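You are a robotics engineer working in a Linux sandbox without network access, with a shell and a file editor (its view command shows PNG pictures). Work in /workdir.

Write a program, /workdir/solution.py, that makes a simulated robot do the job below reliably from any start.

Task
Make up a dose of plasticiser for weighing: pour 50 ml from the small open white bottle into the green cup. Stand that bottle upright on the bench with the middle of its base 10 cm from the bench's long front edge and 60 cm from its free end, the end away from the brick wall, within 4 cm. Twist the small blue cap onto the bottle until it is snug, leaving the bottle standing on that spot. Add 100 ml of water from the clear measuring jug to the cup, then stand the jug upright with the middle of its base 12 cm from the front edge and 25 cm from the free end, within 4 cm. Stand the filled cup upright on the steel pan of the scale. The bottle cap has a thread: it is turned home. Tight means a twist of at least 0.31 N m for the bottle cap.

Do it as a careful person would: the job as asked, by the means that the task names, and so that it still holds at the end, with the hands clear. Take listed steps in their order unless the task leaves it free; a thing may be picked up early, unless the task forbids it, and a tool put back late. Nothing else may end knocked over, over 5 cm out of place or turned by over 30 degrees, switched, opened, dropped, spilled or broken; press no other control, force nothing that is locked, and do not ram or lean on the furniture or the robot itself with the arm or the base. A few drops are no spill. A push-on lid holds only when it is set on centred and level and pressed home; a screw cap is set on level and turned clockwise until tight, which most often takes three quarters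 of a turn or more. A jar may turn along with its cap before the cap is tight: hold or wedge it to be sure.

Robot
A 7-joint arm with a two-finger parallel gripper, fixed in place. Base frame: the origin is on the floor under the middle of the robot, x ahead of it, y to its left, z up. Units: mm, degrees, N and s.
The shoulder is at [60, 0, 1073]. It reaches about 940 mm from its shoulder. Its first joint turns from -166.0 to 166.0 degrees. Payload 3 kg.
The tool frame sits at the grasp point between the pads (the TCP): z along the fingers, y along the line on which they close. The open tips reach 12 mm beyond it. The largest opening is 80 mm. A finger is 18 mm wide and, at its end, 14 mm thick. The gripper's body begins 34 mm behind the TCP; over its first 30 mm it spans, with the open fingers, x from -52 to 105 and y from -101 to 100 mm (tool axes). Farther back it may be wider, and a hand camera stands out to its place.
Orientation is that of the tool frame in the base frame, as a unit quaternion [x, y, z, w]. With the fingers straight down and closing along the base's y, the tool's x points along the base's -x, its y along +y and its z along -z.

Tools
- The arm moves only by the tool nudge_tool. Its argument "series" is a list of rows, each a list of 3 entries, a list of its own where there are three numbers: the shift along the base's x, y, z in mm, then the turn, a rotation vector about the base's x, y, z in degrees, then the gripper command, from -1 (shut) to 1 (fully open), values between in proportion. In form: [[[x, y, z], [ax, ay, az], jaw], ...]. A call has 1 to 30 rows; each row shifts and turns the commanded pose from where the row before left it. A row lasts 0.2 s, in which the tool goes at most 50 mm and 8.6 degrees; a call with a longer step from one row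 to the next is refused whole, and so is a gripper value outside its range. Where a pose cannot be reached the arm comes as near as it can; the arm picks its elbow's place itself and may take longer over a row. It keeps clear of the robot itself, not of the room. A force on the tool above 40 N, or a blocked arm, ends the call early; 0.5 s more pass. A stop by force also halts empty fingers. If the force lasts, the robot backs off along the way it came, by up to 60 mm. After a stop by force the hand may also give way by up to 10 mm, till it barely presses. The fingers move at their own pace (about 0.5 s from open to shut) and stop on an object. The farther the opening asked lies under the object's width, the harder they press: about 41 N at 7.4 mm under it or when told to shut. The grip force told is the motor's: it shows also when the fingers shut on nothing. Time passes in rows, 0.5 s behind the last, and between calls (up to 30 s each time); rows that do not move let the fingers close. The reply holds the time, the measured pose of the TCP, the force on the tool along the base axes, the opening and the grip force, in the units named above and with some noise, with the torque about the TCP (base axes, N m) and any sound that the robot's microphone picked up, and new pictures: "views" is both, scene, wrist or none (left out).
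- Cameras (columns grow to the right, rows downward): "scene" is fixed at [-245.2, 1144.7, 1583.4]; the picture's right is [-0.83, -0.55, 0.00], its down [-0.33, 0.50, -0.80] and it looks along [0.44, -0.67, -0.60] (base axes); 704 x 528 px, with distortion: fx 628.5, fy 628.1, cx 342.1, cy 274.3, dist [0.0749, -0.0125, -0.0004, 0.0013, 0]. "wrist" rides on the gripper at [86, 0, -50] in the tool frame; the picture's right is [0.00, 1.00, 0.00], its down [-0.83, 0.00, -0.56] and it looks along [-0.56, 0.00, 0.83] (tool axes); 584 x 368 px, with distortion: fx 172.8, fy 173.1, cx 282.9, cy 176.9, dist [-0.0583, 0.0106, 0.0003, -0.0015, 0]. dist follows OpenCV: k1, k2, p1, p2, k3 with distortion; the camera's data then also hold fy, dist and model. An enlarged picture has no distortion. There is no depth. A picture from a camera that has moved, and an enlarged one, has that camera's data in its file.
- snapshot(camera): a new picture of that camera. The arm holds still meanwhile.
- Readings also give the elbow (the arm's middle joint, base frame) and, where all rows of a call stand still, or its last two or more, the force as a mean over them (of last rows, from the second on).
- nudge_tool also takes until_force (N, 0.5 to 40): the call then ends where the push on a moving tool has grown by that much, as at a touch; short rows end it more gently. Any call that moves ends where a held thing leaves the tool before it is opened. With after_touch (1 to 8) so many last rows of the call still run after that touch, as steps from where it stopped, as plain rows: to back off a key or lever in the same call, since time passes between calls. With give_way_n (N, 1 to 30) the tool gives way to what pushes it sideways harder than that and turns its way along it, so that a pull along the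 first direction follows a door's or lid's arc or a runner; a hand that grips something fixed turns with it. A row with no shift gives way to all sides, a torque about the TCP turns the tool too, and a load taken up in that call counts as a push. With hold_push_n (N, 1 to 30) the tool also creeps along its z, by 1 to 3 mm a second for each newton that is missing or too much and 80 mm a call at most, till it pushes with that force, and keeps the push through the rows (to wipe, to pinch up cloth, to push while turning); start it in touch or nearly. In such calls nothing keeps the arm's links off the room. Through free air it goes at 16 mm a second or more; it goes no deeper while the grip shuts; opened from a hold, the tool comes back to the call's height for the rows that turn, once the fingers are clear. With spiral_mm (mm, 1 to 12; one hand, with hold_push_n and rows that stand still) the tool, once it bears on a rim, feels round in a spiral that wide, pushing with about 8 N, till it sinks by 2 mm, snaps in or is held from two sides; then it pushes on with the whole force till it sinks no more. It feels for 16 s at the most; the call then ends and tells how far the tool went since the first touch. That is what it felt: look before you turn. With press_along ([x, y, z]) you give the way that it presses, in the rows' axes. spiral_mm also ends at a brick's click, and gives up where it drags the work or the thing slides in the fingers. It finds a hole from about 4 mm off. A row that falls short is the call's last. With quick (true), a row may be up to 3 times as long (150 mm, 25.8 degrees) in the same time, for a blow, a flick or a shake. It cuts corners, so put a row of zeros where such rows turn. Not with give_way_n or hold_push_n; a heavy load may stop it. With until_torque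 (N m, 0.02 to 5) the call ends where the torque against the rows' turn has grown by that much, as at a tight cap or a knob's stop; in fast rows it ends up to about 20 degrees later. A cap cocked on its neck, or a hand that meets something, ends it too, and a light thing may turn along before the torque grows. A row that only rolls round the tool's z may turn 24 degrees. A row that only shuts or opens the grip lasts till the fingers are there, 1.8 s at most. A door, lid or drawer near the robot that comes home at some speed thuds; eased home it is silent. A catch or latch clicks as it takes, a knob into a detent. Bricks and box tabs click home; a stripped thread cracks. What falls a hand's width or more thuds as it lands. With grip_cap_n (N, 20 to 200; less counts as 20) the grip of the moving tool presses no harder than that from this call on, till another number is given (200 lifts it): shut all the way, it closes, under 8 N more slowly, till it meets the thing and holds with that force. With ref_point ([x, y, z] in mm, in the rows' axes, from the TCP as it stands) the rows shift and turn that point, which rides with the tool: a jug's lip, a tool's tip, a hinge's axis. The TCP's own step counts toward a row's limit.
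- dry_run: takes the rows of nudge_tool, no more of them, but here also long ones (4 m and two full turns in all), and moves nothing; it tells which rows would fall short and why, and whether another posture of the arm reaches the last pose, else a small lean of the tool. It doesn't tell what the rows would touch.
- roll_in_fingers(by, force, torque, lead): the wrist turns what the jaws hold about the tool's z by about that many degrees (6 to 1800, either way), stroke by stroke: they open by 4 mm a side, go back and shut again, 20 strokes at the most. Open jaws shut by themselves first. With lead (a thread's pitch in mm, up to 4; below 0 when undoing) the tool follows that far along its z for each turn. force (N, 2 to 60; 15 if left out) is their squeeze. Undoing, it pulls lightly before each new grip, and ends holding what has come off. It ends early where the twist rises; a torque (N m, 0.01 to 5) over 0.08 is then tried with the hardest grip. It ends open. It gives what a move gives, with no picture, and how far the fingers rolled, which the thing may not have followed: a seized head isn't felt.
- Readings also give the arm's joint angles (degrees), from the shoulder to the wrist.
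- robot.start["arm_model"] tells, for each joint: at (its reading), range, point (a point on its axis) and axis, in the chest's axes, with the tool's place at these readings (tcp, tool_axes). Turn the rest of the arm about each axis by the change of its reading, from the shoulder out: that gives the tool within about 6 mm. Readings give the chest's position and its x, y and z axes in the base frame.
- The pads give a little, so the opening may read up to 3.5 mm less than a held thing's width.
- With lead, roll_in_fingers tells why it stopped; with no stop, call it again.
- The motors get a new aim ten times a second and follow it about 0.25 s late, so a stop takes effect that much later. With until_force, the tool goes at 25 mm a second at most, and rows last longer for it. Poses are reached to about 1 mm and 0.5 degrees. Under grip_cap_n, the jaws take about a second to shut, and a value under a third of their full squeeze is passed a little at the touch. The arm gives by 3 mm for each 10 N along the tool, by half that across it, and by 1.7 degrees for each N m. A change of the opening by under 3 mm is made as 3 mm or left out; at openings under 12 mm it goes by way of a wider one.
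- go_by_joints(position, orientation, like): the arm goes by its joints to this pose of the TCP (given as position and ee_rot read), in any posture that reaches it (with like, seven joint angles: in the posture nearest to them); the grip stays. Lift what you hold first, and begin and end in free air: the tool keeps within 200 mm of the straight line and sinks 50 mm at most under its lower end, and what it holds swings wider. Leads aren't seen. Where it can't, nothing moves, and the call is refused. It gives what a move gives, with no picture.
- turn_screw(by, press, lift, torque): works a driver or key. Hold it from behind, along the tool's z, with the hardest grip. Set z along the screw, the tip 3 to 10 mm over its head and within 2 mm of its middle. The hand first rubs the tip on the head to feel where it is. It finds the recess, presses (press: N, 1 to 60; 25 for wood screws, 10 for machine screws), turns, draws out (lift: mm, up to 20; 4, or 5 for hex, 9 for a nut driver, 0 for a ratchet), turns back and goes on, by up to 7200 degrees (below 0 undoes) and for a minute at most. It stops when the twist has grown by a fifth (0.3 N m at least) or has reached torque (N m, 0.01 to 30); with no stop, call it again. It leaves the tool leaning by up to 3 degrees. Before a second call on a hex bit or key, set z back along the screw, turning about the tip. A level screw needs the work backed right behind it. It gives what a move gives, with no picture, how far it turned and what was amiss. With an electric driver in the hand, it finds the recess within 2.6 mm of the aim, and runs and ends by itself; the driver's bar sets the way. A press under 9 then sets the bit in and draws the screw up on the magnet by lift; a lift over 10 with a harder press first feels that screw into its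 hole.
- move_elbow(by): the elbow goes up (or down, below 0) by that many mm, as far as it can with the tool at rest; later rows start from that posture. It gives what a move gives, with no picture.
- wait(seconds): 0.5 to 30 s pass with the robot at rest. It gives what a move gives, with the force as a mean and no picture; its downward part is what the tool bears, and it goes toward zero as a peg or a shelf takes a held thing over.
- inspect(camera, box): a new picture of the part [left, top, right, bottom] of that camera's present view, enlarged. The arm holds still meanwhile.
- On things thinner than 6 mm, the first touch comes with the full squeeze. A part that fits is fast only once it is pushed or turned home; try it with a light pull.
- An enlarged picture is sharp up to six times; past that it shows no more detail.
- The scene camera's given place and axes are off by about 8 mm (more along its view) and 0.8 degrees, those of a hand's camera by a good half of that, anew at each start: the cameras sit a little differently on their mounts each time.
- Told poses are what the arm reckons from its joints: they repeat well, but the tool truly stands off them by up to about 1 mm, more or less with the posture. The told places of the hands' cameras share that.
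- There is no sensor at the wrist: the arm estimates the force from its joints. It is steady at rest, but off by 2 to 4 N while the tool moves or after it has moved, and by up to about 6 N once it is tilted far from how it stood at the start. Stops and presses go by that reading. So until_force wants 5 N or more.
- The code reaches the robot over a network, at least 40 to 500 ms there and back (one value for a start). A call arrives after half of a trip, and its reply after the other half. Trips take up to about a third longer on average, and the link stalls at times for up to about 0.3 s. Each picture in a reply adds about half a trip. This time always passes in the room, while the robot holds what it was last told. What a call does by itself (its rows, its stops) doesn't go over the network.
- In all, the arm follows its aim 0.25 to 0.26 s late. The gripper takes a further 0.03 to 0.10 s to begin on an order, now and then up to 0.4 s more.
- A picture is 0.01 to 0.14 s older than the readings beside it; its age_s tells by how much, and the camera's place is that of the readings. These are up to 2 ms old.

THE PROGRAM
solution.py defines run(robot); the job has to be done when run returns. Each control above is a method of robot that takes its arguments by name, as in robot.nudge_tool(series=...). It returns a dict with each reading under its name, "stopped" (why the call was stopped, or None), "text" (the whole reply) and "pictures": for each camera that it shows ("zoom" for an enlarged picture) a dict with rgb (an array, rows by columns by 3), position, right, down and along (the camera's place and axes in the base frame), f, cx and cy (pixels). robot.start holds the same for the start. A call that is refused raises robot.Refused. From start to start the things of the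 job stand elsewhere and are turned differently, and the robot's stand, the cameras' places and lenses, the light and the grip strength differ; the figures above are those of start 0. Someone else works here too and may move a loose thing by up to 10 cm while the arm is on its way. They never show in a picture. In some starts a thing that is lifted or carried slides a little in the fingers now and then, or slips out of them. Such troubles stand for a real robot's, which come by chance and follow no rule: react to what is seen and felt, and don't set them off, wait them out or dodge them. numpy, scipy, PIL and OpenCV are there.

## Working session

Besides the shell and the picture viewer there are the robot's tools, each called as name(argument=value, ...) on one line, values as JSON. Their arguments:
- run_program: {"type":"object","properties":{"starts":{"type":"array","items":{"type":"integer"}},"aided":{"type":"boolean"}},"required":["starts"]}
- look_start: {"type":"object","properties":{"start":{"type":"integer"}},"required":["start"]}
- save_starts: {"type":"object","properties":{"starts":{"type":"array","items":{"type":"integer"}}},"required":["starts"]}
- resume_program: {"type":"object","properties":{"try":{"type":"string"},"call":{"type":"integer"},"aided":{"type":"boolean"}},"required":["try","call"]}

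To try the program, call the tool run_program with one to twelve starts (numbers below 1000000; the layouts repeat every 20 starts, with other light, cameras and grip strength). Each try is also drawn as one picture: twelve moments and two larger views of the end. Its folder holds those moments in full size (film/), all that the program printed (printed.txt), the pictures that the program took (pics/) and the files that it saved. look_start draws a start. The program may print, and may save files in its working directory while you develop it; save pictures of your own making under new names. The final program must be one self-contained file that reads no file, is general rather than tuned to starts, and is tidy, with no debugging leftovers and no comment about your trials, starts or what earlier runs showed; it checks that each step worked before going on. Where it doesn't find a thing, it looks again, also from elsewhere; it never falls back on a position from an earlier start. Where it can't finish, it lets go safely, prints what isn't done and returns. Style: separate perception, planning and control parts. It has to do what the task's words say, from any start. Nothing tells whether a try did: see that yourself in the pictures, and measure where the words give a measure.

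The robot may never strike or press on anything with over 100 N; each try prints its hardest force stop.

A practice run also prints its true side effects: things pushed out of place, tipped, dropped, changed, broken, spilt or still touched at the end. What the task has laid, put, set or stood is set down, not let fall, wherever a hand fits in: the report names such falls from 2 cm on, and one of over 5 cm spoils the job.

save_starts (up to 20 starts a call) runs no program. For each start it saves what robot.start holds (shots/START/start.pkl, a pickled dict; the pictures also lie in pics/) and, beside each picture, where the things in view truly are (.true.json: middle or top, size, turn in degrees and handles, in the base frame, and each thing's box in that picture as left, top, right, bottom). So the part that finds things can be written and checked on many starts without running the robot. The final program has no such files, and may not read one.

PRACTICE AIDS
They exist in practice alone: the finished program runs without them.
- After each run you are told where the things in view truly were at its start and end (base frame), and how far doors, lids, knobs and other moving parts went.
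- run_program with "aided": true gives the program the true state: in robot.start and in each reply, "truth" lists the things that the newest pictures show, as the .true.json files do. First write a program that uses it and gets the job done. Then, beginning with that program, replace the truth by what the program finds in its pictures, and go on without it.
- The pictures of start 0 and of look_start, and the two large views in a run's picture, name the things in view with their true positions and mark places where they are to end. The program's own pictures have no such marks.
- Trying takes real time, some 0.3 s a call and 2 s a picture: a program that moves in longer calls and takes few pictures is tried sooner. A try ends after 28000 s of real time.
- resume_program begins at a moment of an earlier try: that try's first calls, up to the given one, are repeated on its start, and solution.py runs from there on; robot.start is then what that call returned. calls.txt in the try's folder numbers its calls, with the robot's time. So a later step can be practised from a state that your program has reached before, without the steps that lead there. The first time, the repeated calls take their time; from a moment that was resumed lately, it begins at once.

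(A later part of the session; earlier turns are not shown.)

```bash
cd /workdir; cat src/45_observer.py src/60_job.py
```

```text
class Observer:
    """Takes the hand's camera to where it can see, and keeps the scene up to date."""

    LOOK_HEIGHT = 370.0
    ALONG_THE_BENCH = (250.0, 500.0, 750.0, 1000.0)

    def __init__(self, arm, planner):
        self.arm, self.planner, self.scene = arm, planner, planner.scene
        self.mount = Mount()
        self.camera = self.view_of(arm.robot.start["pictures"]["wrist"])
        self.in_tool = np.linalg.inv(arm.tool) @ self.camera.told
        self.yaws = []

    def view_of(self, picture):
        return View(picture, self.mount, self.arm.tool, self.arm.gap)

    def wide(self):
        return self.view_of(self.arm.robot.snapshot(camera="wrist")["pictures"]["wrist"])

    def enlarged(self, low, high):
        size = np.array(self.camera.hidden.shape[::-1])
        half = np.clip((np.clip(high, 0, size) - np.clip(low, 0, size)) / 2.0, size / 12.0, size / 2.0)
        middle = np.clip((np.clip(high, 0, size) + np.clip(low, 0, size)) / 2.0, half, size - half)
        box = np.round(np.r_[middle - half, middle + half]).astype(int).tolist()
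        return self.view_of(self.arm.robot.inspect(camera="wrist", box=box)["pictures"]["zoom"])

    def doubled(self):
        """The middle of the picture, twice as large."""
        size = np.array(self.camera.hidden.shape[::-1])
        return self.enlarged(size * 0.24, size * 0.74)

    def close_up(self, points):
        self.camera.told = self.arm.tool @ self.in_tool
        pixels = self.camera.project(points)
        return self.enlarged(pixels.min(0) - 4.0, pixels.max(0) + 4.0)

    def close_up_of(self, name, foot, margin=16.0):
        extra = 40.0 * (name == "jug")
        return self.close_up(np.vstack([foot + circle(radius + margin + extra * (height > 0.0), 12) + height * UP
                                        for radius, height in OUTLINE[name]]))

    def go_to_view(self, camera, target):
        """Aim the camera at a target, turned otherwise than for the last looks; tells whether it could."""
        way = self.planner.way_to_view(self.arm.joints, camera, target, self.arm.gap, self.yaws[-3:])
        if way is not None:
            self.arm.swing(way)
            self.yaws.append(bearing((self.arm.tool @ self.in_tool)[:3, 1]))
        return way is not None

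    def go_over(self, place, height=LOOK_HEIGHT):
        """Look down on a place, from nearer to the robot if it must be."""
        inward = heading(bearing(ARM_FOOT - place))
        return any(self.go_to_view(place + (height + rise) * UP + back * inward, place)
                   for rise, back in ((0.0, 0.0), (0.0, 90.0), (60.0, -60.0), (0.0, 180.0)))

    # ---- the things of the job

    def face(self, name):
        """What a thing is told by, and how high over its foot that is: a capped bottle by its cap."""
        return ("cap", CAP_HOME * UP) if name == "bottle" and self.scene.capped else (name, 0.0 * UP)

    def confirm(self, name, foot, yaw=None, reach=8.0, held=None, strictness=1.0):
        """Take a close look where a thing should stand and note it if it does. Gives that picture, or None."""
        shape, rise = self.face(name)
        view = self.close_up_of(shape, foot + rise)
        if held is not None:
            view = view.without_thing(*held)
        foot, yaw, rating = fit_thing(view, shape, foot + rise, yaw, reach)
        if rating < strictness * LEAST_SUPPORT[shape] or (shape == "bottle" and not has_dark_mouth(view, foot)):
            return None
        self.scene.foot[name], self.scene.yaw[name] = foot - rise, yaw
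        return view

    def spot(self, name, view=None, held=None):
        """Seek a thing from where the arm is; tells whether it was seen."""
        scene = self.scene
        if name in scene.foot and self.confirm(name, scene.foot[name], held=held):
            return True
        view = view or self.wide()
        if held is not None:
            view = view.without_thing(*held)
        shape, rise = self.face(name)
        level = scene.foot[name][2] if name in scene.foot else BENCH_Z
        frame = pose(rise + (level - BENCH_Z) * UP) @ (scene.bench.frame if scene.bench else pose(BENCH_Z * UP))
        x, y, _ = eye_in(frame, view)
        ys = np.arange(10.0, 340.0, 2.0) if scene.bench and level < PAN_Z else np.arange(y - 350.0, y + 350.0, 2.0)
        found = likely_feet(view, shape, frame, np.arange(x - 350.0, x + 350.0, 2.0), ys)
        return any(self.confirm(name, foot - rise, reach=12.0, held=held)
                   for foot, _, rating in found if rating > 0.6 * LEAST_SUPPORT[shape])

    def locate(self, name):
        """Find a thing from above: where it was last seen, else anywhere along the bench."""
        scene = self.scene
        places = [scene.bench.point(u, 140.0) for u in self.ALONG_THE_BENCH]
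        if name in scene.foot:
            places = [scene.foot[name]] + sorted(places, key=lambda place: np.linalg.norm(place - scene.foot[name]))
        for place in places:
            if self.go_over(place) and self.spot(name):
                if np.linalg.norm(scene.foot[name] - place) < 60.0 or not self.go_over(scene.foot[name]) or self.spot(name):
                    return scene.foot[name]
        raise Trouble(f"the {name} is not to be seen")

    def check_others(self, name=None, held=None):
        """Follow up the other things in view that no longer stand where they stood."""
        view = self.wide() if held is None else self.wide().without_thing(*held)
        for other, foot in list(self.scene.foot.items()):
            shape, rise = self.face(other)
            shows = np.isfinite(view.sample("light", foot + rise + circle(40.0, 8) + HEIGHT[shape] * UP)).all()
            if other != name and shows:
                if fit_thing(view, shape, foot + rise, self.scene.yaw.get(other))[2] < 0.8 * LEAST_SUPPORT[shape]:
                    self.spot(other, view, held)

    # ---- the first look round

    def find_cup(self):
        """Bring the camera over the cup, led by the start pictures or else by a look round."""
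        level, span = pose(BENCH_Z * UP), np.arange(-900.0, 1000.0, 6.0)
        found = [each for view in (View(self.arm.robot.start["pictures"]["scene"]), self.camera)
                 for each in likely_feet(view, "cup", level, span, span)]
        places = [foot for foot, _, rating in sorted(found, key=lambda each: -each[2])[:2] if rating > 0.4]
        around = bearing(self.arm.tool[:3, 3] - ARM_FOOT) + np.array([0.0, 50.0, -50.0, 100.0, -100.0])
        places += list(ARM_FOOT * [1.0, 1.0, 0.0] + BENCH_Z * UP + 430.0 * heading(around))
        for place in places:
            if self.go_over(place, 420.0) and self.spot("cup"):
                if np.linalg.norm(self.scene.foot["cup"] - place) < 100.0 or self.go_over(self.scene.foot["cup"], 420.0):
                    return
        raise Trouble("the cup is not to be seen")

    def find_bench(self):
        """Find the front edge from over the cup and follow it to the free end. Gives the pictures taken."""
        cup, views = self.scene.foot["cup"], []
        for _ in range(3):
            views += [self.doubled(), self.wide()]
            bench, rating = find_front(views[-1], cup)
            if rating > 0.4:
                break
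            self.go_over(cup, 450.0)
        else:
            raise Trouble("the bench's front edge is not to be seen")
        self.scene.bench = Bench(bench.point(-900.0, 0.0), bench.yaw)
        for along in (-260.0, -400.0, -150.0, -520.0):
            if self.go_over(bench.point(along, 140.0), 390.0):
                views += [self.doubled(), self.wide()]
                corner, rating = find_corner(views[-1:], bench)
                if rating > 0.53:
                    self.scene.bench = corner
                    return views
        raise Trouble("the bench's free end is not to be seen")

    def find_pan(self):
        bench = self.scene.bench
        for u, v, height in ((340.0, 260.0, 430.0), (450.0, 290.0, 440.0), (260.0, 230.0, 470.0)):
            if self.go_to_view(bench.point(u, v, height), bench.point(u, 520.0, PAN_Z - BENCH_Z)):
                pan, rating = find_pan([self.wide()], bench)
                if rating > 0.6:
                    self.scene.pan = pan
                    return
        raise Trouble("the scale's pan is not to be seen")

    def survey(self):
        """Find the bench, the pan and all things of the job, and learn how the camera sits."""
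        scene = self.scene
        self.find_cup()
        views = self.find_bench()
        self.mount.learn(views[::2], scene.bench)
        self.spot("jug", views[-1])
        self.find_pan()
        for u, height in ((760.0, 390.0), (580.0, 310.0)):
            if self.go_over(scene.bench.point(u, 130.0), height):
                views += [self.doubled(), self.wide()]
                self.mount.learn(views[-2:-1], scene.bench)
                for name in ("bottle", "cap"):
                    if name not in scene.foot:
                        self.spot(name, views[-1])
        scene.bench = refit_bench(views[1::2], scene.bench)
        self.spot("cup", views[-1])
        for name in ("jug", "cap", "bottle"):
            if name not in scene.foot:
                self.locate(name)


# ======================================================================================
# The job
# ======================================================================================

class Job:
    """The steps of the task. Each can be begun again after a mishap and goes on from where it was."""

    TRIES = 5
    LEAST_ROOM = 14.0

    def __init__(self, robot):
        self.arm, self.scene = Arm(robot), Scene()
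        self.planner = Planner(self.scene)
        self.observer = Observer(self.arm, self.planner)
        self.handler = Handler(self.arm, self.observer, self.planner)
        self.capper = Capper(self.handler)
        self.dosers = {"bottle": Doser(self.handler, "bottle", PLASTICISER_DOSE), "jug": Doser(self.handler, "jug", WATER_DOSE)}

    def steps(self):
        return [("find the bench and the things", self.observer.survey),
                ("pour the plasticiser", lambda: self.dose("bottle")),
                ("stand the bottle on its spot", lambda: self.stand("bottle")),
                ("cap the bottle", self.cap),
                ("add the water", lambda: self.dose("jug")),
                ("stand the jug on its spot", lambda: self.stand("jug")),
                ("stand the cup on the scale", self.weigh),
                ("check that all is in place", self.check)]

    def attempt(self, step):
        """Do a step, and after a mishap free the hand and begin it again. Gives what the step reports."""
        failures = 0
        while True:
            try:
                return step()
            except Trouble as trouble:
                print(f"Mishap: {trouble}.")
                self.free_hand()
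                failures += not isinstance(trouble, Loose)
                if failures == self.TRIES:
                    raise

    def free_hand(self):
        try:
            self.handler.let_go()
        except Trouble as trouble:
            print(f"Mishap while letting go: {trouble}.")

    def goal_of(self, name):
        """Where a vessel is to stand; the cup is moved away first if it is in the way."""
        spot = self.scene.bench.point(*SPOTS[name])
        if free_spot(self.planner, name, spot)[1] < self.LEAST_ROOM and self.scene.foot["cup"][2] < PAN_Z:
            if self.handler.grip is not None:
                self.handler.let_go()
            plan = self.handler.pick("cup", lambda: cup_plans(self.planner, [clear_place(self.planner)]))
            self.handler.put_down(plan.goal)
        goal, room = free_spot(self.planner, name, spot)
        if room < 5.0:
            raise Trouble(f"the {name}'s spot is not free")
        return goal

    def take_vessel(self, name):
        """Have a vessel in the hand; gives where it is to stand."""
        goal = self.goal_of(name)
        if self.handler.grip is None:
            self.handler.pick(name, lambda: vessel_plans(self.planner, name, goal))
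        return goal

    def dose(self, name):
        doser = self.dosers[name]
        try:
            doser.pour(self.take_vessel(name))
        except Trouble:
            doser.ease_off(2.0)
            raise
        return f"{doser.poured:.0f} ml"

    def miss(self, name):
        """Look how far a vessel stands from its spot."""
        return np.linalg.norm(self.observer.locate(name) - self.scene.bench.point(*SPOTS[name]))

    def stand(self, name):
        for _ in range(3):
            if self.handler.grip is None and (miss := self.miss(name)) < SPOT_TOLERANCE - 10.0:
                return f"{miss:.0f} mm off"
            self.handler.put_down(self.take_vessel(name))
        raise Trouble(f"the {name} does not stay on its spot")

    def cap(self):
        if self.capper.begun:
            self.stand("bottle")
        self.capper.begun = True
        self.capper.close()
        return f"{self.capper.twist:.2f} N m, " + self.stand("bottle")

    def weigh(self):
        scene = self.scene
        goals = [scene.pan - nearer * heading(scene.bench.yaw + 90.0) for nearer in (0.0, 20.0, 40.0, 55.0)]
        for _ in range(3):
            if scene.foot["cup"][2] == PAN_Z:
                offset = np.abs(scene.bench.local(self.observer.locate("cup")) - scene.bench.local(scene.pan))[:2]
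                if (offset + OUTLINE["cup"][0, 0] < np.array(PAN_SIZE) / 2.0).all():
                    return f"{np.linalg.norm(offset):.0f} mm from the pan's middle"
            self.handler.put_down(self.handler.pick("cup", lambda: cup_plans(self.planner, goals)).goal)
        raise Trouble("the cup does not stay on the pan")

    def check(self):
        return ", ".join(f"{name} {self.stand(name)}" for name in SPOTS)


def run(robot):
    job = Job(robot)
    steps = job.steps()
    for index, (title, step) in enumerate(steps):
        try:
            report = job.attempt(step)
        except Trouble:
            print("Not done: " + "; ".join(title for title, _ in steps[index:]) + ".")
            return
        print(f"Done: {title}" + (f" ({report})." if report else "."))
```

```bash
cd /workdir; cat src/50_hands.py
```

```text
class Loose(Trouble):
    """A thing has slid so far in the fingers that it is to be put down and gripped anew."""


def exceeds(slide, limits):
    return np.linalg.norm(slide[:3]) >= limits[0] or abs(slide[3]) >= limits[1]


class Handler:
    """Takes things up and puts them down, checking by eye and by touch."""

    SLIDE = {"bottle": (3.0, 2.0), "jug": (4.0, 2.5), "cap": (3.8, 5.0)}     # the least shift and turn that count
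    LOOSE = {"bottle": (8.0, 6.0), "jug": (7.0, 9.0), "cap": (3.8, 5.0)}     # those that call for a new grip
    NEW_GRIPS = 10

    def __init__(self, arm, observer, planner):
        self.arm, self.observer, self.planner, self.scene = arm, observer, planner, planner.scene
        self.grip = None        # how the hand holds something, if it does
        self.key = None         # that thing's stance
        self.origin = None      # where it stood
        self.taken = None       # its pose in the tool when it was gripped
        self.looks = None       # that pose as the camera saw it
        self.slide = None       # how it has slid since
        self.new_grips = collections.Counter()

    @property
    def held(self):
        """The held thing's name and its present pose."""
        return self.grip.name, self.arm.tool @ self.grip.held

    def go_to_hover(self, plans):
        """Open the fingers and go to the start of the best of these plans. Gives that plan, or None."""
        plans = [plan for plan in plans if plan.hover is not None]
        choice = plans and self.planner.best_way(self.arm.joints, np.array([plan.hover for plan in plans]),
                                                 np.array([plan.merit for plan in plans]), self.arm.gap)
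        if not choice:
            return None
        self.arm.grip(plans[choice[0]].grip.opening)
        self.arm.swing(choice[1])
        return plans[choice[0]]

    def pick(self, name, planning):
        """Find a thing, take it up in the best way that planning offers and give that plan."""
        for _ in range(4):
            self.observer.locate(name)
            self.observer.check_others(name)
            plan = self.go_to_hover(planning())
            if plan is not None and self.take(plan.grip, plan.yaw):
                return plan
        raise Trouble(f"the {name} could not be taken up")

    def take(self, grip, yaw):
        """From the hover go in, grip and lift a little; back out if the thing has moved or isn't held."""
        arm, scene, name = self.arm, self.scene, grip.name
        planned, passed = scene.foot[name], []
        for offset in grip.way_in:
            passed.append(grip.tool_at(upright_key(scene.foot[name], yaw), offset))
            arm.glide(passed[-1], 120.0)
            seen = self.observer.confirm(name, scene.foot[name], yaw, strictness=0.75)
            turned = name == "jug" and abs(wrap(scene.yaw[name] - yaw)) > 8.0
            if not seen or turned or np.linalg.norm(scene.foot[name] - planned) > 9.0:
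                break
        else:
            key = upright_key(scene.foot[name], yaw)
            arm.glide(grip.tool_at(key, grip.way_in[-1]))
            if not arm.press(grip.tool_at(key)[:3, 3] - arm.aim[:3, 3], 9.0, 4.0):
                if self.close_on(grip, self.centred(grip, key) if name == "cap" else key):
                    return True
            arm.grip(grip.opening)
        arm.glide(np.array(passed[::-1]), 120.0)
        return False

    def centred(self, grip, key):
        """Pinch a thing where it lies and come back a quarter turn on, so that it is on the tool's axis."""
        turned = key + [0.0, 0.0, 0.0, 90.0, 0.0]
        self.arm.grip(SHUT)
        self.arm.grip(grip.opening)
        self.arm.glide(np.array([grip.tool_at(each, 25.0 * UP) for each in (key, turned)]), 80.0, 40.0)
        self.arm.glide(grip.tool_at(turned), 30.0)
        return turned

    def close_on(self, grip, key):
        """Shut the fingers and try the hold with a small lift."""
        self.arm.grip(SHUT)
        if not grip.gap[0] <= self.arm.gap <= grip.gap[1]:
            return False
        self.grip, self.key, self.origin = copy.copy(grip), key, key[:3]
        self.taken, self.slide = grip.held, np.zeros(4)
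        del self.scene.foot[grip.name]
        if grip.name in self.SLIDE:
            self.looks = slid(fit_held(self.view_hold(), grip.name, self.arm.tool, grip.held)[0], grip.held)[0]
        self.lift(12.0, 30.0)
        return True

    def lift(self, height, speed=50.0):
        self.carry([np.r_[self.key[:2], max(self.key[2], self.origin[2] + height), self.key[3:]]], speed)

    def carry(self, keys, speed=120.0, turn_speed=28.0):
        """Take the held thing through key stances."""
        keys = np.array([self.key] + list(keys))
        try:
            self.arm.glide(key_path(keys[None], self.grip.held, 20.0, 4.0)[0], speed, turn_speed)
            self.key = keys[-1]
        except Trouble:
            self.key = key_of(self.held[1], self.key[3])
            raise
        finally:
            self.check_hold()

    def check_hold(self):
        if self.arm.gap < self.grip.gap[0] or "left the tool" in (self.arm.reading["stopped"] or ""):
            name, self.grip = self.grip.name, None
            self.scene.foot[name] = np.r_[self.key[:2], BENCH_Z]
            raise Trouble(f"the {name} slipped out of the fingers")

    def view_hold(self):
        name, frame = self.held
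        return self.observer.close_up_of(name, frame[:3, 3], 10.0) if name == "cap" else self.observer.wide()

    def watch_hold(self):
        """Look how the thing sits in the fingers and allow for any slide. Tells whether it has slid."""
        name = self.grip.name
        if name not in self.SLIDE:
            return False
        slide, rating, gain = fit_held(self.view_hold(), name, self.arm.tool, self.looks, self.slide)
        if rating < 0.3 or gain < 0.06 or not exceeds(slide - self.slide, self.SLIDE[name]):
            return False
        self.slide, self.grip.held = slide, slid(slide, self.taken)[0]
        return True

    def demand_firm_hold(self):
        name = self.grip.name
        if exceeds(self.slide, self.LOOSE[name]) and self.new_grips[name] < self.NEW_GRIPS:
            self.new_grips[name] += 1
            raise Loose(f"the {name} has slid in the fingers")

    def put_down(self, goal):
        """Carry the held thing to a goal, set it down and draw the hand back."""
        name = self.grip.name
        height = {"cup": CUP_CARRY_HEIGHT, "cap": CAP_CARRY_HEIGHT}.get(name, CARRY_HEIGHT)
        if abs(self.key[4]) < 5.0:
            self.lift(height - (self.origin[2] - BENCH_Z))
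        merits, paths = placings(self.planner, self.grip, self.arm.joints[None], self.key[None], goal, height)
        if merits[0] < 0.0:
            raise Trouble(f"there is no free way for the {name}")
        self.carry(paths[0, 1:4])
        self.watch_hold()
        self.carry(paths[0, 4:], 80.0)
        self.set_down(goal[2])

    def set_down(self, level):
        """Lower the held thing until it stands, let go and draw the hand back."""
        arm, grip = self.arm, self.grip
        self.watch_hold()
        self.carry([np.r_[self.key[:2], level + 25.0, self.key[3], 0.0]], 50.0)
        for _ in range(3):
            touched = arm.press(-45.0 * UP, 8.0, 1.5)
            self.check_hold()
            if touched and self.held[1][2, 3] < level + 4.0:
                break
        if not touched:
            raise Trouble(f"the {grip.name} found nothing to stand on")
        self.scene.foot[grip.name], self.scene.yaw[grip.name] = np.r_[self.held[1][:2, 3], level], self.key[3]
        self.grip = None
        arm.grip(grip.opening)
        turned = stance(upright_key(np.zeros(3), self.key[3]))
        arm.glide(np.array([pose(carried(turned, offset)) @ arm.aim for offset in grip.way_in[::-1]]), 100.0)

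    def let_go(self):
        """After a mishap: stand whatever is still in the fingers on the bench and take the hand clear."""
        arm = self.arm
        try:
            if self.grip is not None:
                self.observer.check_others(held=self.held)
                self.put_down(free_spot(self.planner, self.grip.name, np.r_[self.origin[:2], BENCH_Z], 60.0)[0])
                return
        except Trouble:
            if self.grip is not None:
                self.carry([np.r_[self.key[:4], 0.0]])
                self.scene.foot[self.grip.name], self.grip = np.r_[self.key[:2], BENCH_Z], None
        arm.aim = arm.tool
        if arm.opening == SHUT and arm.gap > 0.6 and arm.reading["gripper_force"] > 5.0:
            for _ in range(5):
                if arm.press(-75.0 * UP, 8.0, 2.5):
                    break
        if arm.opening == SHUT:
            arm.grip(OPEN if arm.gap > 8.0 or arm.tool[2, 2] > -0.7 else 30.0)
        self.draw_back()

    def draw_back(self):
        """Leave along the fingers and rise, unless there is more room straight up."""
        arm = self.arm
        back, rise = -70.0 * arm.tool[:3, 2], max(BENCH_Z + 260.0 - arm.tool[2, 3], 10.0) * UP
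        ways = np.array([[pose(offset) @ arm.aim for offset in np.r_[np.linspace(0.0 * first, first, 4), np.linspace(first, last, 6)]]
                         for first, last in ((back, back * [1.0, 1.0, 0.0] + np.maximum(rise, back * UP)), (0.3 * rise, rise))])
        near = tuple(name for name, foot in self.scene.foot.items() if np.linalg.norm((foot - arm.tool[:3, 3])[:2]) < 70.0)
        safety = self.planner.follow(np.array([arm.joints] * 2), ways, arm.gap, touching=near + ("bench",))[0]
        arm.glide(ways[int(safety[0] < min(safety[1], 0.2))], 80.0)


class Doser:
    """Pours a dose into the cup in dips and reads the level between them.

    While much is missing, the vessel runs dry at each tilt, so that its shape limits what can come out.
    The rest is topped up in short dips.
    """

    FIRST_TILT = {"bottle": 75.0, "jug": 54.0}      # up to which even a well filled vessel keeps everything
    TILT_DOUBT = {"bottle": 0.8, "jug": 1.5}        # how well a slide in the fingers is measured
    SHORT_SHARE = {"bottle": 0.6, "jug": 0.85}      # of what could flow out, that does so in a short dip
    LONG_DIP, SHORT_DIP = 7.0, 0.5                  # s
    TOP_UP = 20.0
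    CLOSE_ENOUGH = 2.2

    def __init__(self, handler, name, amount):
        self.handler, self.name, self.amount = handler, name, amount
        self.arm, self.observer, self.scene = handler.arm, handler.observer, handler.scene
        self.tilt = self.FIRST_TILT[name]           # up to which the vessel now keeps everything
        self.before = None                          # what the cup held at first
        self.poured = 0.0
        self.topped_up = False                      # whether a short dip is yet to be gauged
        self.dry_dips = 0

    @property
    def missing(self):
        return self.amount - self.poured

    def ease_off(self, angle):
        """Allow for the vessel's true tilt being less well known than it was."""
        self.tilt = max(self.tilt - angle, self.FIRST_TILT[self.name])

    def pour(self, goal):
        """With the vessel in the hand, pour until the dose is in the cup."""
        handler = self.handler
        pouring, course = Pouring(handler.planner, handler.grip, goal), None
        handler.lift(CARRY_HEIGHT)
        for _ in range(40):
            if course is None:
                course = self.go_to_gauge(pouring)
            if handler.watch_hold():
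                sags = handler.key[4] - key_of(handler.held[1], handler.key[3])[4]
                self.ease_off(max(sags, 0.0) + self.TILT_DOUBT[self.name])
                handler.carry([pouring.gauge_key(*course)], 50.0, 10.0)
            if not self.gauge():
                course = None
            elif self.missing < self.CLOSE_ENOUGH:
                return
            elif self.tilt > pouring.high - 1.0:
                raise Trouble(f"the {self.name} has run empty after {self.poured:.0f} ml")
            else:
                handler.demand_firm_hold()
                self.dip(pouring, *course)
        raise Trouble(f"only {self.poured:.0f} ml have come out of the {self.name}")

    def go_to_gauge(self, pouring):
        """Choose the heading to pour in and go where the camera looks into the cup: (yaw, side)."""
        merit, _, yaw, side = pouring.headings(self.arm.joints[None], self.handler.key[None])
        if merit < 0.0:
            raise Trouble(f"there is no room to pour from the {self.name}")
        self.handler.carry(pouring.to_gauge(self.handler.key, yaw, side)[1:])
        return yaw, side

    def gauge(self):
        """Read how much has been poured. If the cup has been moved, find it again instead and say no."""
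        handler, cup = self.handler, self.scene.foot["cup"]
        view = self.observer.confirm("cup", cup, reach=12.0, held=handler.held)
        if view is None:
            if not self.observer.spot("cup", held=handler.held):
                aside = handler.key + np.r_[90.0 * heading(bearing(handler.key[:3] - cup)) + 40.0 * UP, 0.0, 0.0]
                if handler.grip.rate(handler.planner, self.arm.joints, [[handler.key, aside]])[0][0] > 0.0:
                    handler.carry([aside])
                if not self.observer.spot("cup", held=handler.held):
                    raise Trouble("the cup is no longer in view")
            return False
        level = read_level(view, self.scene.foot["cup"])
        if level is None or cup_volume(level) < (self.before or 0.0) + self.poured - 8.0:
            raise Trouble("the level in the cup is not to be seen")
        self.note(cup_volume(level))
        return True

    def note(self, volume):
        """Take in what the cup holds; a short dip has left some of what could flow at its tilt."""
        self.before = volume if self.before is None else self.before
        gain, self.poured = volume - self.before - self.poured, volume - self.before
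        if self.topped_up:
            self.tilt = next_tilt(self.name, self.tilt, max(gain, 0.0) * (1.0 - 1.0 / self.SHORT_SHARE[self.name]))
            self.dry_dips = min(self.dry_dips + 1, 3) if gain < 1.0 else 0
            self.topped_up = False

    def dip(self, pouring, yaw, side):
        """Tilt the vessel over the cup by as much as the missing amount allows, and come back."""
        handler, short = self.handler, self.missing <= self.TOP_UP
        amount = 0.8 * self.missing / self.SHORT_SHARE[self.name] + 2.5 * self.dry_dips if short else 0.88 * self.missing - 7.0
        tilt = next_tilt(self.name, self.tilt, amount)
        way = pouring.dip(yaw, side, max(self.tilt - 5.0, pouring.low))
        handler.carry(way[1:])
        handler.carry(pouring.tilting(yaw, handler.key[4], tilt - 0.8), turn_speed=4.0)
        lag = handler.key[4] - key_of(handler.held[1], yaw)[4]
        handler.carry([pour_key(self.name, pouring.cup, yaw, tilt + lag)], turn_speed=2.0)
        self.arm.rest(self.SHORT_DIP if short else self.LONG_DIP)
        self.tilt, self.topped_up = max(self.tilt, key_of(handler.held[1], yaw)[4]), short
        handler.carry(pouring.tilting(yaw, handler.key[4], way[-1][4]) + way[::-1])


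class Capper:
    """Sets the cap on the bottle, runs it down its thread and tightens it."""

    RUNNING_PUSH = 12.0
    FIRM_PUSH = 37.0        # the bench's friction under this push is what holds the bottle against the twist
    TWIST_ERROR = 0.05      # how far the arm's reading of the twist may be off
    PECKS = np.vstack([np.zeros((1, 3)), circle(1.2, 6), circle(2.2, 12)])

    def __init__(self, handler):
        self.handler = handler
        self.arm, self.observer, self.planner, self.scene = handler.arm, handler.observer, handler.planner, handler.scene
        self.grip = cap_grip()
        self.sank = []          # for each turn on the thread, whether the cap went down
        self.twist = 0.0
        self.begun = False

    @property
    def roll(self):
        return np.degrees(self.arm.joints[6])

    def set_on(self):
        """Fetch the cap and seat it level on the neck."""
        handler = self.handler
        handler.pick("cap", lambda: cap_plans(self.planner))
        handler.lift(CAP_CARRY_HEIGHT, 80.0)
        over = upright_key(self.scene.foot["bottle"], handler.key[3], CAP_CARRY_HEIGHT)
        if handler.grip.rate(self.planner, self.arm.joints, [[handler.key, over]])[0][0] < 0.0:
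            raise Trouble("there is no free way for the cap")
        handler.carry([over])
        self.seat(self.sight_mouth())
        self.scene.capped = True
        handler.grip = None

    def sight_mouth(self):
        """The middle of the mouth, seen from two sides so that the camera's own errors cancel."""
        handler, feet = self.handler, []
        for turn in (self.roll - STROKE[0] - 180.0, 180.0):
            handler.carry([handler.key + [0.0, 0.0, 0.0, turn, 0.0]], turn_speed=40.0)
            foot = self.scene.foot["bottle"]
            view = self.observer.close_up(foot + circle(MOUTH_RADIUS + 12.0, 12) + HEIGHT["bottle"] * UP)
            foot, rating = fit_mouth(view, foot)
            if rating < 0.4:
                raise Trouble("the bottle's mouth is not where it stood")
            feet.append(foot)
        self.scene.foot["bottle"] = np.mean(feet, 0)
        return self.scene.foot["bottle"] + HEIGHT["bottle"] * UP

    def seat(self, mouth):
        """Lower the cap over the neck; where it meets the rim, lift it and try again close by."""
        handler, yaw = self.handler, self.handler.key[3]
        handler.watch_hold()
        handler.demand_firm_hold()
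        for offset in self.PECKS:
            handler.carry([upright_key(mouth + offset, yaw, 4.0)], 40.0)
            handler.carry([upright_key(mouth + offset, yaw, -4.5)], 10.0)
            if self.arm.tool[2, 3] - self.arm.aim[2, 3] < 1.4:
                self.arm.bear_down(self.RUNNING_PUSH)
                if mouth[2] - 18.0 < handler.held[1][2, 3] < mouth[2] - 4.5:
                    return
                self.arm.bear_down(0.0)
            handler.carry([upright_key(mouth + offset, yaw, 4.0)], 30.0)
        handler.lift(CAP_CARRY_HEIGHT)
        raise Trouble("the cap does not go over the neck")

    def come_back(self):
        """Return to a cap that already sits on the bottle."""
        foot = self.observer.locate("bottle") + CAP_HOME * UP
        if self.handler.go_to_hover(plans_over_cap(self.planner, foot)) is None:
            raise Trouble("there is no free way to the cap")

    def release(self):
        """Take the push off, so that no finger drags the cap along, and open."""
        self.arm.shift(self.arm.tool[:3, 3] - self.arm.aim[:3, 3] + 2.5 * UP, 30.0)
        self.arm.grip(self.grip.opening)

    def regrip(self):
        """Let go, turn back to the start of a stroke and grip the cap anew, level and with the whole pads."""
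        arm = self.arm
        self.release()
        foot, yaw = self.scene.foot["bottle"] + CAP_HOME * UP, bearing(arm.aim[:3, 0])
        keys = [upright_key(foot, yaw + turn) for turn in (0.0, 0.0, self.roll - STROKE[0])]
        arm.glide(key_path([keys], self.grip.held)[0], 60.0, 40.0)
        if arm.press(-4.0 * UP, 9.0):
            raise Trouble("the fingers met the bottle")
        arm.grip(SHUT)
        if not self.grip.gap[0] <= arm.gap <= self.grip.gap[1]:
            raise Trouble("the fingers missed the cap")

    def turn(self, angle, push, drop=0.0, step=8.0):
        """Turn the cap on under a push. Gives how far it sank, or None if that was cut short."""
        arm = self.arm
        if self.roll + angle > STROKE[1] + 10.0 or arm.tool[2, 3] < BENCH_Z + CAP_HOME + 3.0:
            self.regrip()
        steady = abs(arm.push - push) < 5.0 or arm.bear_down(push, 0.8 if push > 30.0 else 2.0)
        before = arm.tool[2, 3]
        if not steady or arm.twist(angle, drop, step):
            self.regrip()
            return None
        self.scene.foot["bottle"] = np.r_[arm.tool[:2, 3], BENCH_Z]
        return before - arm.tool[2, 3]

    def run_down(self):
        """Turn the cap under a light push until it has gone down its thread and sinks no more."""
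        drop = THREAD_LEAD * 70.0 / 360.0
        for _ in range(14):
            sunk = self.turn(70.0, self.RUNNING_PUSH, drop)
            if sunk is not None:
                self.sank.append(sunk > 0.45 * drop)
            if sum(self.sank) >= 2 and not any(self.sank[-2:]):
                return
        raise Trouble("the cap does not run down its thread")

    def mean_twist(self, push, count):
        """The twist that the arm reads as it turns the cap on in small steps under this push."""
        twists = []
        for _ in range(2 * count):
            if self.turn(4.0, push, step=2.0) is not None:
                twists.append(self.arm.reading["wrist_torque"][2])
            if len(twists) == count:
                return np.mean(twists[3:])
        raise Trouble("the push on the cap does not stay steady")

    def tighten(self):
        """Press the bottle onto the bench and turn until it has been dragged round for a while."""
        self.regrip()
        idle = self.mean_twist(0.0, 14)
        for _ in range(3):
            self.twist = max(self.twist, self.mean_twist(self.FIRM_PUSH, 18) - idle)
            if self.twist > TIGHT:
                return
        if self.twist < TIGHT - self.TWIST_ERROR:
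            raise Trouble(f"the cap's twist came to only {self.twist:.2f} N m")

    def close(self):
        """Do what is left to do of the capping, and take the hand clear."""
        if self.scene.capped:
            self.come_back()
        else:
            self.set_on()
        try:
            self.regrip()
            self.run_down()
            self.tighten()
        finally:
            self.release()
            self.arm.shift(90.0 * UP)
```

```bash
cd /workdir; cat dev/hl.py; cat /tmp/hs.py; cat /tmp/ih.py; cat /tmp/h3.py; cat dev/tail_log.py; cat dev/build.py; ls runs; ls runs/030* 
```

```text
from rd import *
class M: 
    links=[1]
def view_of(it):
    m=M(); m.correction=it['corr']; T=it['told']; K=it['lens']
    p=dict(position=T[:3,3],along=T[:3,2],right=T[:3,0],f=K[0,0],fy=K[1,1],cx=K[0,2],cy=K[1,2],dist=it['dist'],rgb=np.array(Image.open(it['file']).convert('RGB')))
    v=View(p,m,it['tool'],it['gap']); v.rgb=p['rgb']; v.tool=it['tool']; return v
def held_sets(name): return pickle.load(open(f'/workdir/dev/held_{name}.pkl','rb'))
import sys; sys.path.insert(0,'/workdir/dev')
from heldset import *
dirs=['/workdir/runs/'+d for d in sys.argv[2:]]
S=sets(dirs,sys.argv[1])
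out=[]
for label,held,items in S:
    its=[]
    for i,v,p in items:
        its.append(dict(i=i,file=v.file,told=v.told,lens=v.lens,dist=v.dist,corr=v.mount.correction,tool=v.tool,gap=v.reading['finger_gap'],p=p))
    out.append((label,held,its))
pickle.dump(out,open(f'/workdir/dev/held_{sys.argv[1]}.pkl','wb')); print(sum(len(x[2]) for x in out),[(x[0],len(x[2])) for x in out])
import sys; sys.path.insert(0,'/workdir/dev')
from rd import *
d=sys.argv[1]
V,L,m=load(d,np.load(d+'/mount.npy'))
st=pickle.load(open(d+'/state.pkl','rb'))
for l in open(d+'/notes.txt'):
    w=l.split(); i=int(w[0])
    if w[1]=='dip': print('   dip',w[3],end=' ')
    if w[1]=='held' and w[2]!='cap':
        k=max(k for k in V if k<=i)
        t=[x for x in L[k][2]['truth'] if w[2] in x['name'] and 'cap' not in x['name'] and 'spray' not in x['name']]
        if not t: print(i,'no truth'); continue
        t=t[0]
        held=[h for j,n,h in st['held'] if n==w[2] and j<=i+3][-1]
        last=[r for n,kw,r in L[:k+1] if 'position' in r][-1]
        F=tool_of(last)@held
        tilt=np.degrees(np.arccos(F[2,2])); c=F[:3,3]+F[:3,2]*HEIGHT[w[2]]/2
        print(i,'true-model tilt',round(t.get('tilt',0)-tilt,1),'centre',((np.array(t['centre'])-c)@tool_of(last)[:3,:3]).round(1),'|',l[l.index('['):].strip())
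import sys; sys.path.insert(0,'/workdir/dev')
from rd import *
ims=[]
for spec in sys.argv[1:]:
    d,idx=spec.split(':'); d='/workdir/runs/'+d
    V,L,m=load(d,np.load(d+'/mount.npy'))
    S=pickle.load(open(d+'/state.pkl','rb'))
    for i in map(int,idx.split(',')):
        _,name,held=[h for h in S['held'] if h[0]<=i+3][-1]
        v=V[i].get(); f=v.tool@held
        c=contour_of(name,eye_in(f,v))
        im=draw(v,carried(f,c.points)[::3],v.rgb.copy(),scale=1); cv2.putText(im,f'{d[-7:]} {i}',(4,14),0,0.5,(255,255,0),1)
        ims.append(im)
while len(ims)%3: ims.append(0*ims[0])
save(np.vstack([np.hstack(ims[k:k+3]) for k in range(0,len(ims),3)]),'/tmp/o.png')
import pickle, traceback
np.set_printoptions(precision=2,suppress=True,linewidth=200)
class Log:
    def __init__(s,robot):
        s._r=robot; s.start=robot.start; s.Refused=robot.Refused; s.log=[('start',{},s._strip(robot.start))]; s.notes=[]
    def _strip(s,r):
        d={k:v for k,v in r.items() if k!='pictures'}
        d['cams']={c:{k:v for k,v in p.items() if k!='rgb'} for c,p in r.get('pictures',{}).items()}
        return d
    def __getattr__(s,n):
        f=getattr(s._r,n)
        def g(**k):
            r=f(**k); s.log.append((n,k,s._strip(r)))
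            if r.get('heard'): note('HEARD',r['heard'])
            if r.get('stopped') and 'until_force' not in k: note('STOP',r['stopped'][:90],r.get('force'))
            return r
        return g
_S={}
def note(*a): _S['f'].write(f"{len(_S['r'].log)-1} "+' '.join(str(x) for x in a)+'\n'); _S['f'].flush()
def _wrap(owner,name,after):
    f=owner[name] if isinstance(owner,dict) else getattr(owner,name)
    def g(*a,**k):
        r=f(*a,**k); after(r,*a,**k); return r
    if isinstance(owner,dict): owner[name]=g
    else: setattr(owner,name,g)
_G=globals()
_wrap(_G,'fit_held',lambda r,v,n,t,h,l=None: note('held',n,r[0].round(1),round(r[1],2),round(r[2],2)))
_wrap(_G,'fit_thing',lambda r,v,n,f,yaw=None,reach=6.: note(' fit',n,(r[0]-f)[:2].round(1),round(r[1],1),round(r[2],2)) if v.lens[0,0]>180 and _S['j'].scene.pan is not None else None)
_wrap(_G,'fit_mouth',lambda r,v,f: note('mouth',r[0][:2],(r[0]-f)[:2],round(r[1],2)))
_wrap(_G,'read_level',lambda r,v,c: note('level',r and round(r,2),r and round(cup_volume(r),1)))
_wrap(Handler,'watch_hold',lambda r,h: note('SLID') if r else None)
_wrap(Handler,'go_to_hover',lambda r,h,p: note('plan',r and (r.grip.name,round(r.merit,2),np.linalg.inv(r.grip.held)[:3,3].round(),r.yaw)))
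_wrap(Handler,'close_on',lambda r,h,g,k: (note('close',g.name,r,h.arm.gap,h.arm.reading['gripper_force']),_S.setdefault('held',[]).append((len(_S['r'].log),g.name,g.held))))
_wrap(Doser,'dip',lambda r,d,*a: note('dip',d.name,round(d.tilt,2),d.topped_up))
_wrap(Capper,'turn',lambda r,c,*x,**k: note('twist',x[0],r and round(r,2),c.arm.reading['position'],c.arm.reading['force'],c.arm.reading['wrist_torque'][2],c.arm.reading['joint angles'][6],c.arm.gap))
_wrap(Capper,'seat',lambda r,c,m: note('seated',c.arm.tool[2,3],c.handler.key[:2]-m[:2]))
_wrap(Job,'attempt',lambda r,j,s: note('STEP',r,'t',j.arm.reading['t']))
_wrap(Job,'__init__',lambda r,j,robot: _S.update(j=j))
_run=run
def run(robot):
    robot=Log(robot); _S.update(r=robot,f=open('notes.txt','w'))
    try: _G.get('dev_run',_run)(robot)
    except Exception: print(traceback.format_exc()[-900:])
    finally:
        pickle.dump(robot.log,open('log.pkl','wb')); j=_S['j']; np.save('mount.npy',j.observer.mount.error)
        pickle.dump(dict(held=_S.get('held'),foot=j.scene.foot,yaw=j.scene.yaw,pan=j.scene.pan,bench=j.scene.bench and (j.scene.bench.frame,j.scene.bench.yaw)),open('state.pkl','wb'))
import glob,sys
src=''.join(open(f).read() for f in sorted(glob.glob('/workdir/src/*.py')))
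for tail in sys.argv[1:]: src+='\n\n'+open(f'/workdir/dev/{tail}.py').read()
open('/workdir/solution.py','w').write(src); compile(src,'solution.py','exec'); print(len(src.split('\n')),'lines')
002_start0
003_start0
004_start0
005_start0
006_start0
007_start0
008_start0
008_start5
009_start5
010_start5
011_start5
013_start24
013_start35
014_start21
014_start22
014_start23
014_start26
014_start27
014_start29
014_start31
014_start32
014_start38
014_start39
015_start21
015_start26
016_start21
016_start24
016_start26
017_start26
017_start5
018_start5
019_start21
019_start26
020_start21
021_start21
022_start26
023_start6
024_start6
025_start7
026_start10
026_start4
027_start21
028_start2
028_start9
029_start2
029_start30
030_start30
030_start42
030_start43
030_start44
030_start48
runs/030_start30:
calls.txt
film
film.png
log.pkl
mount.npy
notes.txt
pics
printed.txt
solution.py
state.pkl

runs/030_start42:
calls.txt
film
film.png
log.pkl
mount.npy
notes.txt
pics
printed.txt
solution.py
state.pkl

runs/030_start43:
calls.txt
film
film.png
log.pkl
mount.npy
notes.txt
pics
printed.txt
solution.py
state.pkl

runs/030_start44:
calls.txt
film
film.png
log.pkl
mount.npy
notes.txt
pics
printed.txt
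solution.py
state.pkl

runs/030_start48:
calls.txt
film
film.png
log.pkl
mount.npy
notes.txt
pics
printed.txt
solution.py
state.pkl
```

```bash
cd /workdir; cat dev/heldset.py dev/rd.py dev/showlog.py dev/mont.py; du -sh runs; df -h /workdir | tail -1
```

```text
from rd import *
TN={'jug':'measuring jug','bottle':'plasticiser bottle'}
MID={'jug':np.array([-16.0,0,72.5]),'bottle':np.array([0,0,82.5])}
def slide(p): return pose(p[:3],[0,p[3],0])
def sets(dirs,name):
    """[(label, nominal held, [(idx, view, true slide)])]"""
    out=[]
    for d in dirs:
        V,L,m=load(d,np.load(d+'/mount.npy')); N=[l.split() for l in open(d+'/notes.txt')]
        S=pickle.load(open(d+'/state.pkl','rb'))
        grasps=[(h[0],h[2]) for h in S['held'] if h[1]==name]
        idx=[int(n[0]) for n in N if n[1]=='held' and n[2]==name]
        for g,(i0,held) in enumerate(grasps):
            end=grasps[g+1][0]-4 if g+1<len(grasps) else 1e9
            items=[];base=None
            for i in idx:
                if not i0-4<=i<end: continue
                t=[x for x in L[i][2].get('truth') or [] if x['name']==TN[name]]
                v=V[i].get()
                if not t: continue
                t=t[0]
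                def miss(p,b):
                    f=v.tool@slide([p[0],0,p[1],p[2]])@b
                    tilt=np.degrees(np.arccos(np.clip(f[2,2],-1,1)))
                    return np.r_[carried(f,MID[name])-t['centre'],(tilt-t['tilt'])*1.0,0.02*p[:2]]
                if base is None:
                    f=v.tool@held; f2=f.copy()
                    if name=='jug' and 'yaw' in t: f2=stance([0,0,0,t['yaw']+180,0.])
                    f2[:3,3]+=t['centre']-carried(f2,MID[name]); base=np.linalg.inv(v.tool)@f2
                p=min((least_squares(miss,[0,0,s],args=(base,)) for s in (-4,4)),key=lambda r:r.cost).x
                items.append((i,v,p))
            if items: out.append((d[-11:]+f'/{g}',held,items))
    return out
from data import *
def load(d,err=None):
    """log-indexed views: {log index: View}, log"""
    L=pickle.load(open(d+'/log.pkl','rb')); files=sorted(glob.glob(d+'/pics/*.png'))
    m=Mount()
    if err is not None: m.error=np.array(err,float); m.correction=pose(m.error[:3],m.error[3:])
    out={}; k=0; last=None
    class Lazy:
        def __init__(s,f,p,r): s.f,s.p,s.r=f,p,r
        def get(s):
            p=dict(s.p); p['rgb']=np.array(Image.open(s.f).convert('RGB'))
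            v=View(p,m,tool_of(s.r),s.r['finger_gap']); v.rgb=p['rgb']; v.file=s.f; v.tool=tool_of(s.r); v.reading=s.r; return v
    for i,(n,kw,r) in enumerate(L):
        if 'position' in r: last=r
        for c in sorted(r['cams']):
            f=files[k]; k+=1
            if c!='scene': out[i]=Lazy(f,r['cams'][c],last)
    return out,L,m
def draw(v,pts,img=None,col=(255,0,0),scale=2):
    if img is None: img=cv2.resize(v.rgb,None,fx=scale,fy=scale,interpolation=cv2.INTER_CUBIC)
    px=(v.project(np.asarray(pts))+0.5)*scale-0.5
    for x,y in px.reshape(-1,2): cv2.circle(img,(int(round(x)),int(round(y))),1,col,-1)
    return img
def save(img,f): Image.fromarray(img).save(f)
import pickle,sys,numpy as np
L=pickle.load(open(sys.argv[1]+'/log.pkl','rb')); a=int(sys.argv[2]) if len(sys.argv)>2 else 0; b=int(sys.argv[3]) if len(sys.argv)>3 else len(L)
for i,(n,k,r) in enumerate(L):
    if a<=i<b:
        s=k.get('series'); kk={x:y for x,y in k.items() if x not in('series','position','orientation','like')}
        print(i,n,(len(s),np.sum([x[0] for x in s],0).round(1).tolist(),np.sum([x[1] for x in s],0).round(0).tolist()) if s else '',kk,r.get('t'),r.get('position'),r.get('force'),r.get('wrist_torque'),r.get('finger_gap'),(r.get('stopped') or '')[:40])
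import sys
from PIL import Image, ImageDraw
def mont(files,out,cols=2,scale=1.0,label=True):
    ims=[Image.open(f).convert('RGB') if isinstance(f,str) else Image.fromarray(f) for f in files]
    w=max(i.width for i in ims); h=max(i.height for i in ims)
    w=int(w*scale);h=int(h*scale)
    rows=(len(ims)+cols-1)//cols
    M=Image.new('RGB',(w*cols,h*rows))
    for k,(f,i) in enumerate(zip(files,ims)):
        i=i.resize((int(i.width*scale),int(i.height*scale)),Image.LANCZOS)
        if label and isinstance(f,str): ImageDraw.Draw(i).text((3,3),'/'.join(f.split('/')[-3:]).replace('/pics',''),fill=(255,0,255))
        M.paste(i,((k%cols)*w,(k//cols)*h))
    M.save(out)
if __name__=='__main__':
    mont(sys.argv[4:],sys.argv[1],int(sys.argv[2]),float(sys.argv[3]))
974M	runs
/dev/vda        252G  2.5G   79G   4% /
```

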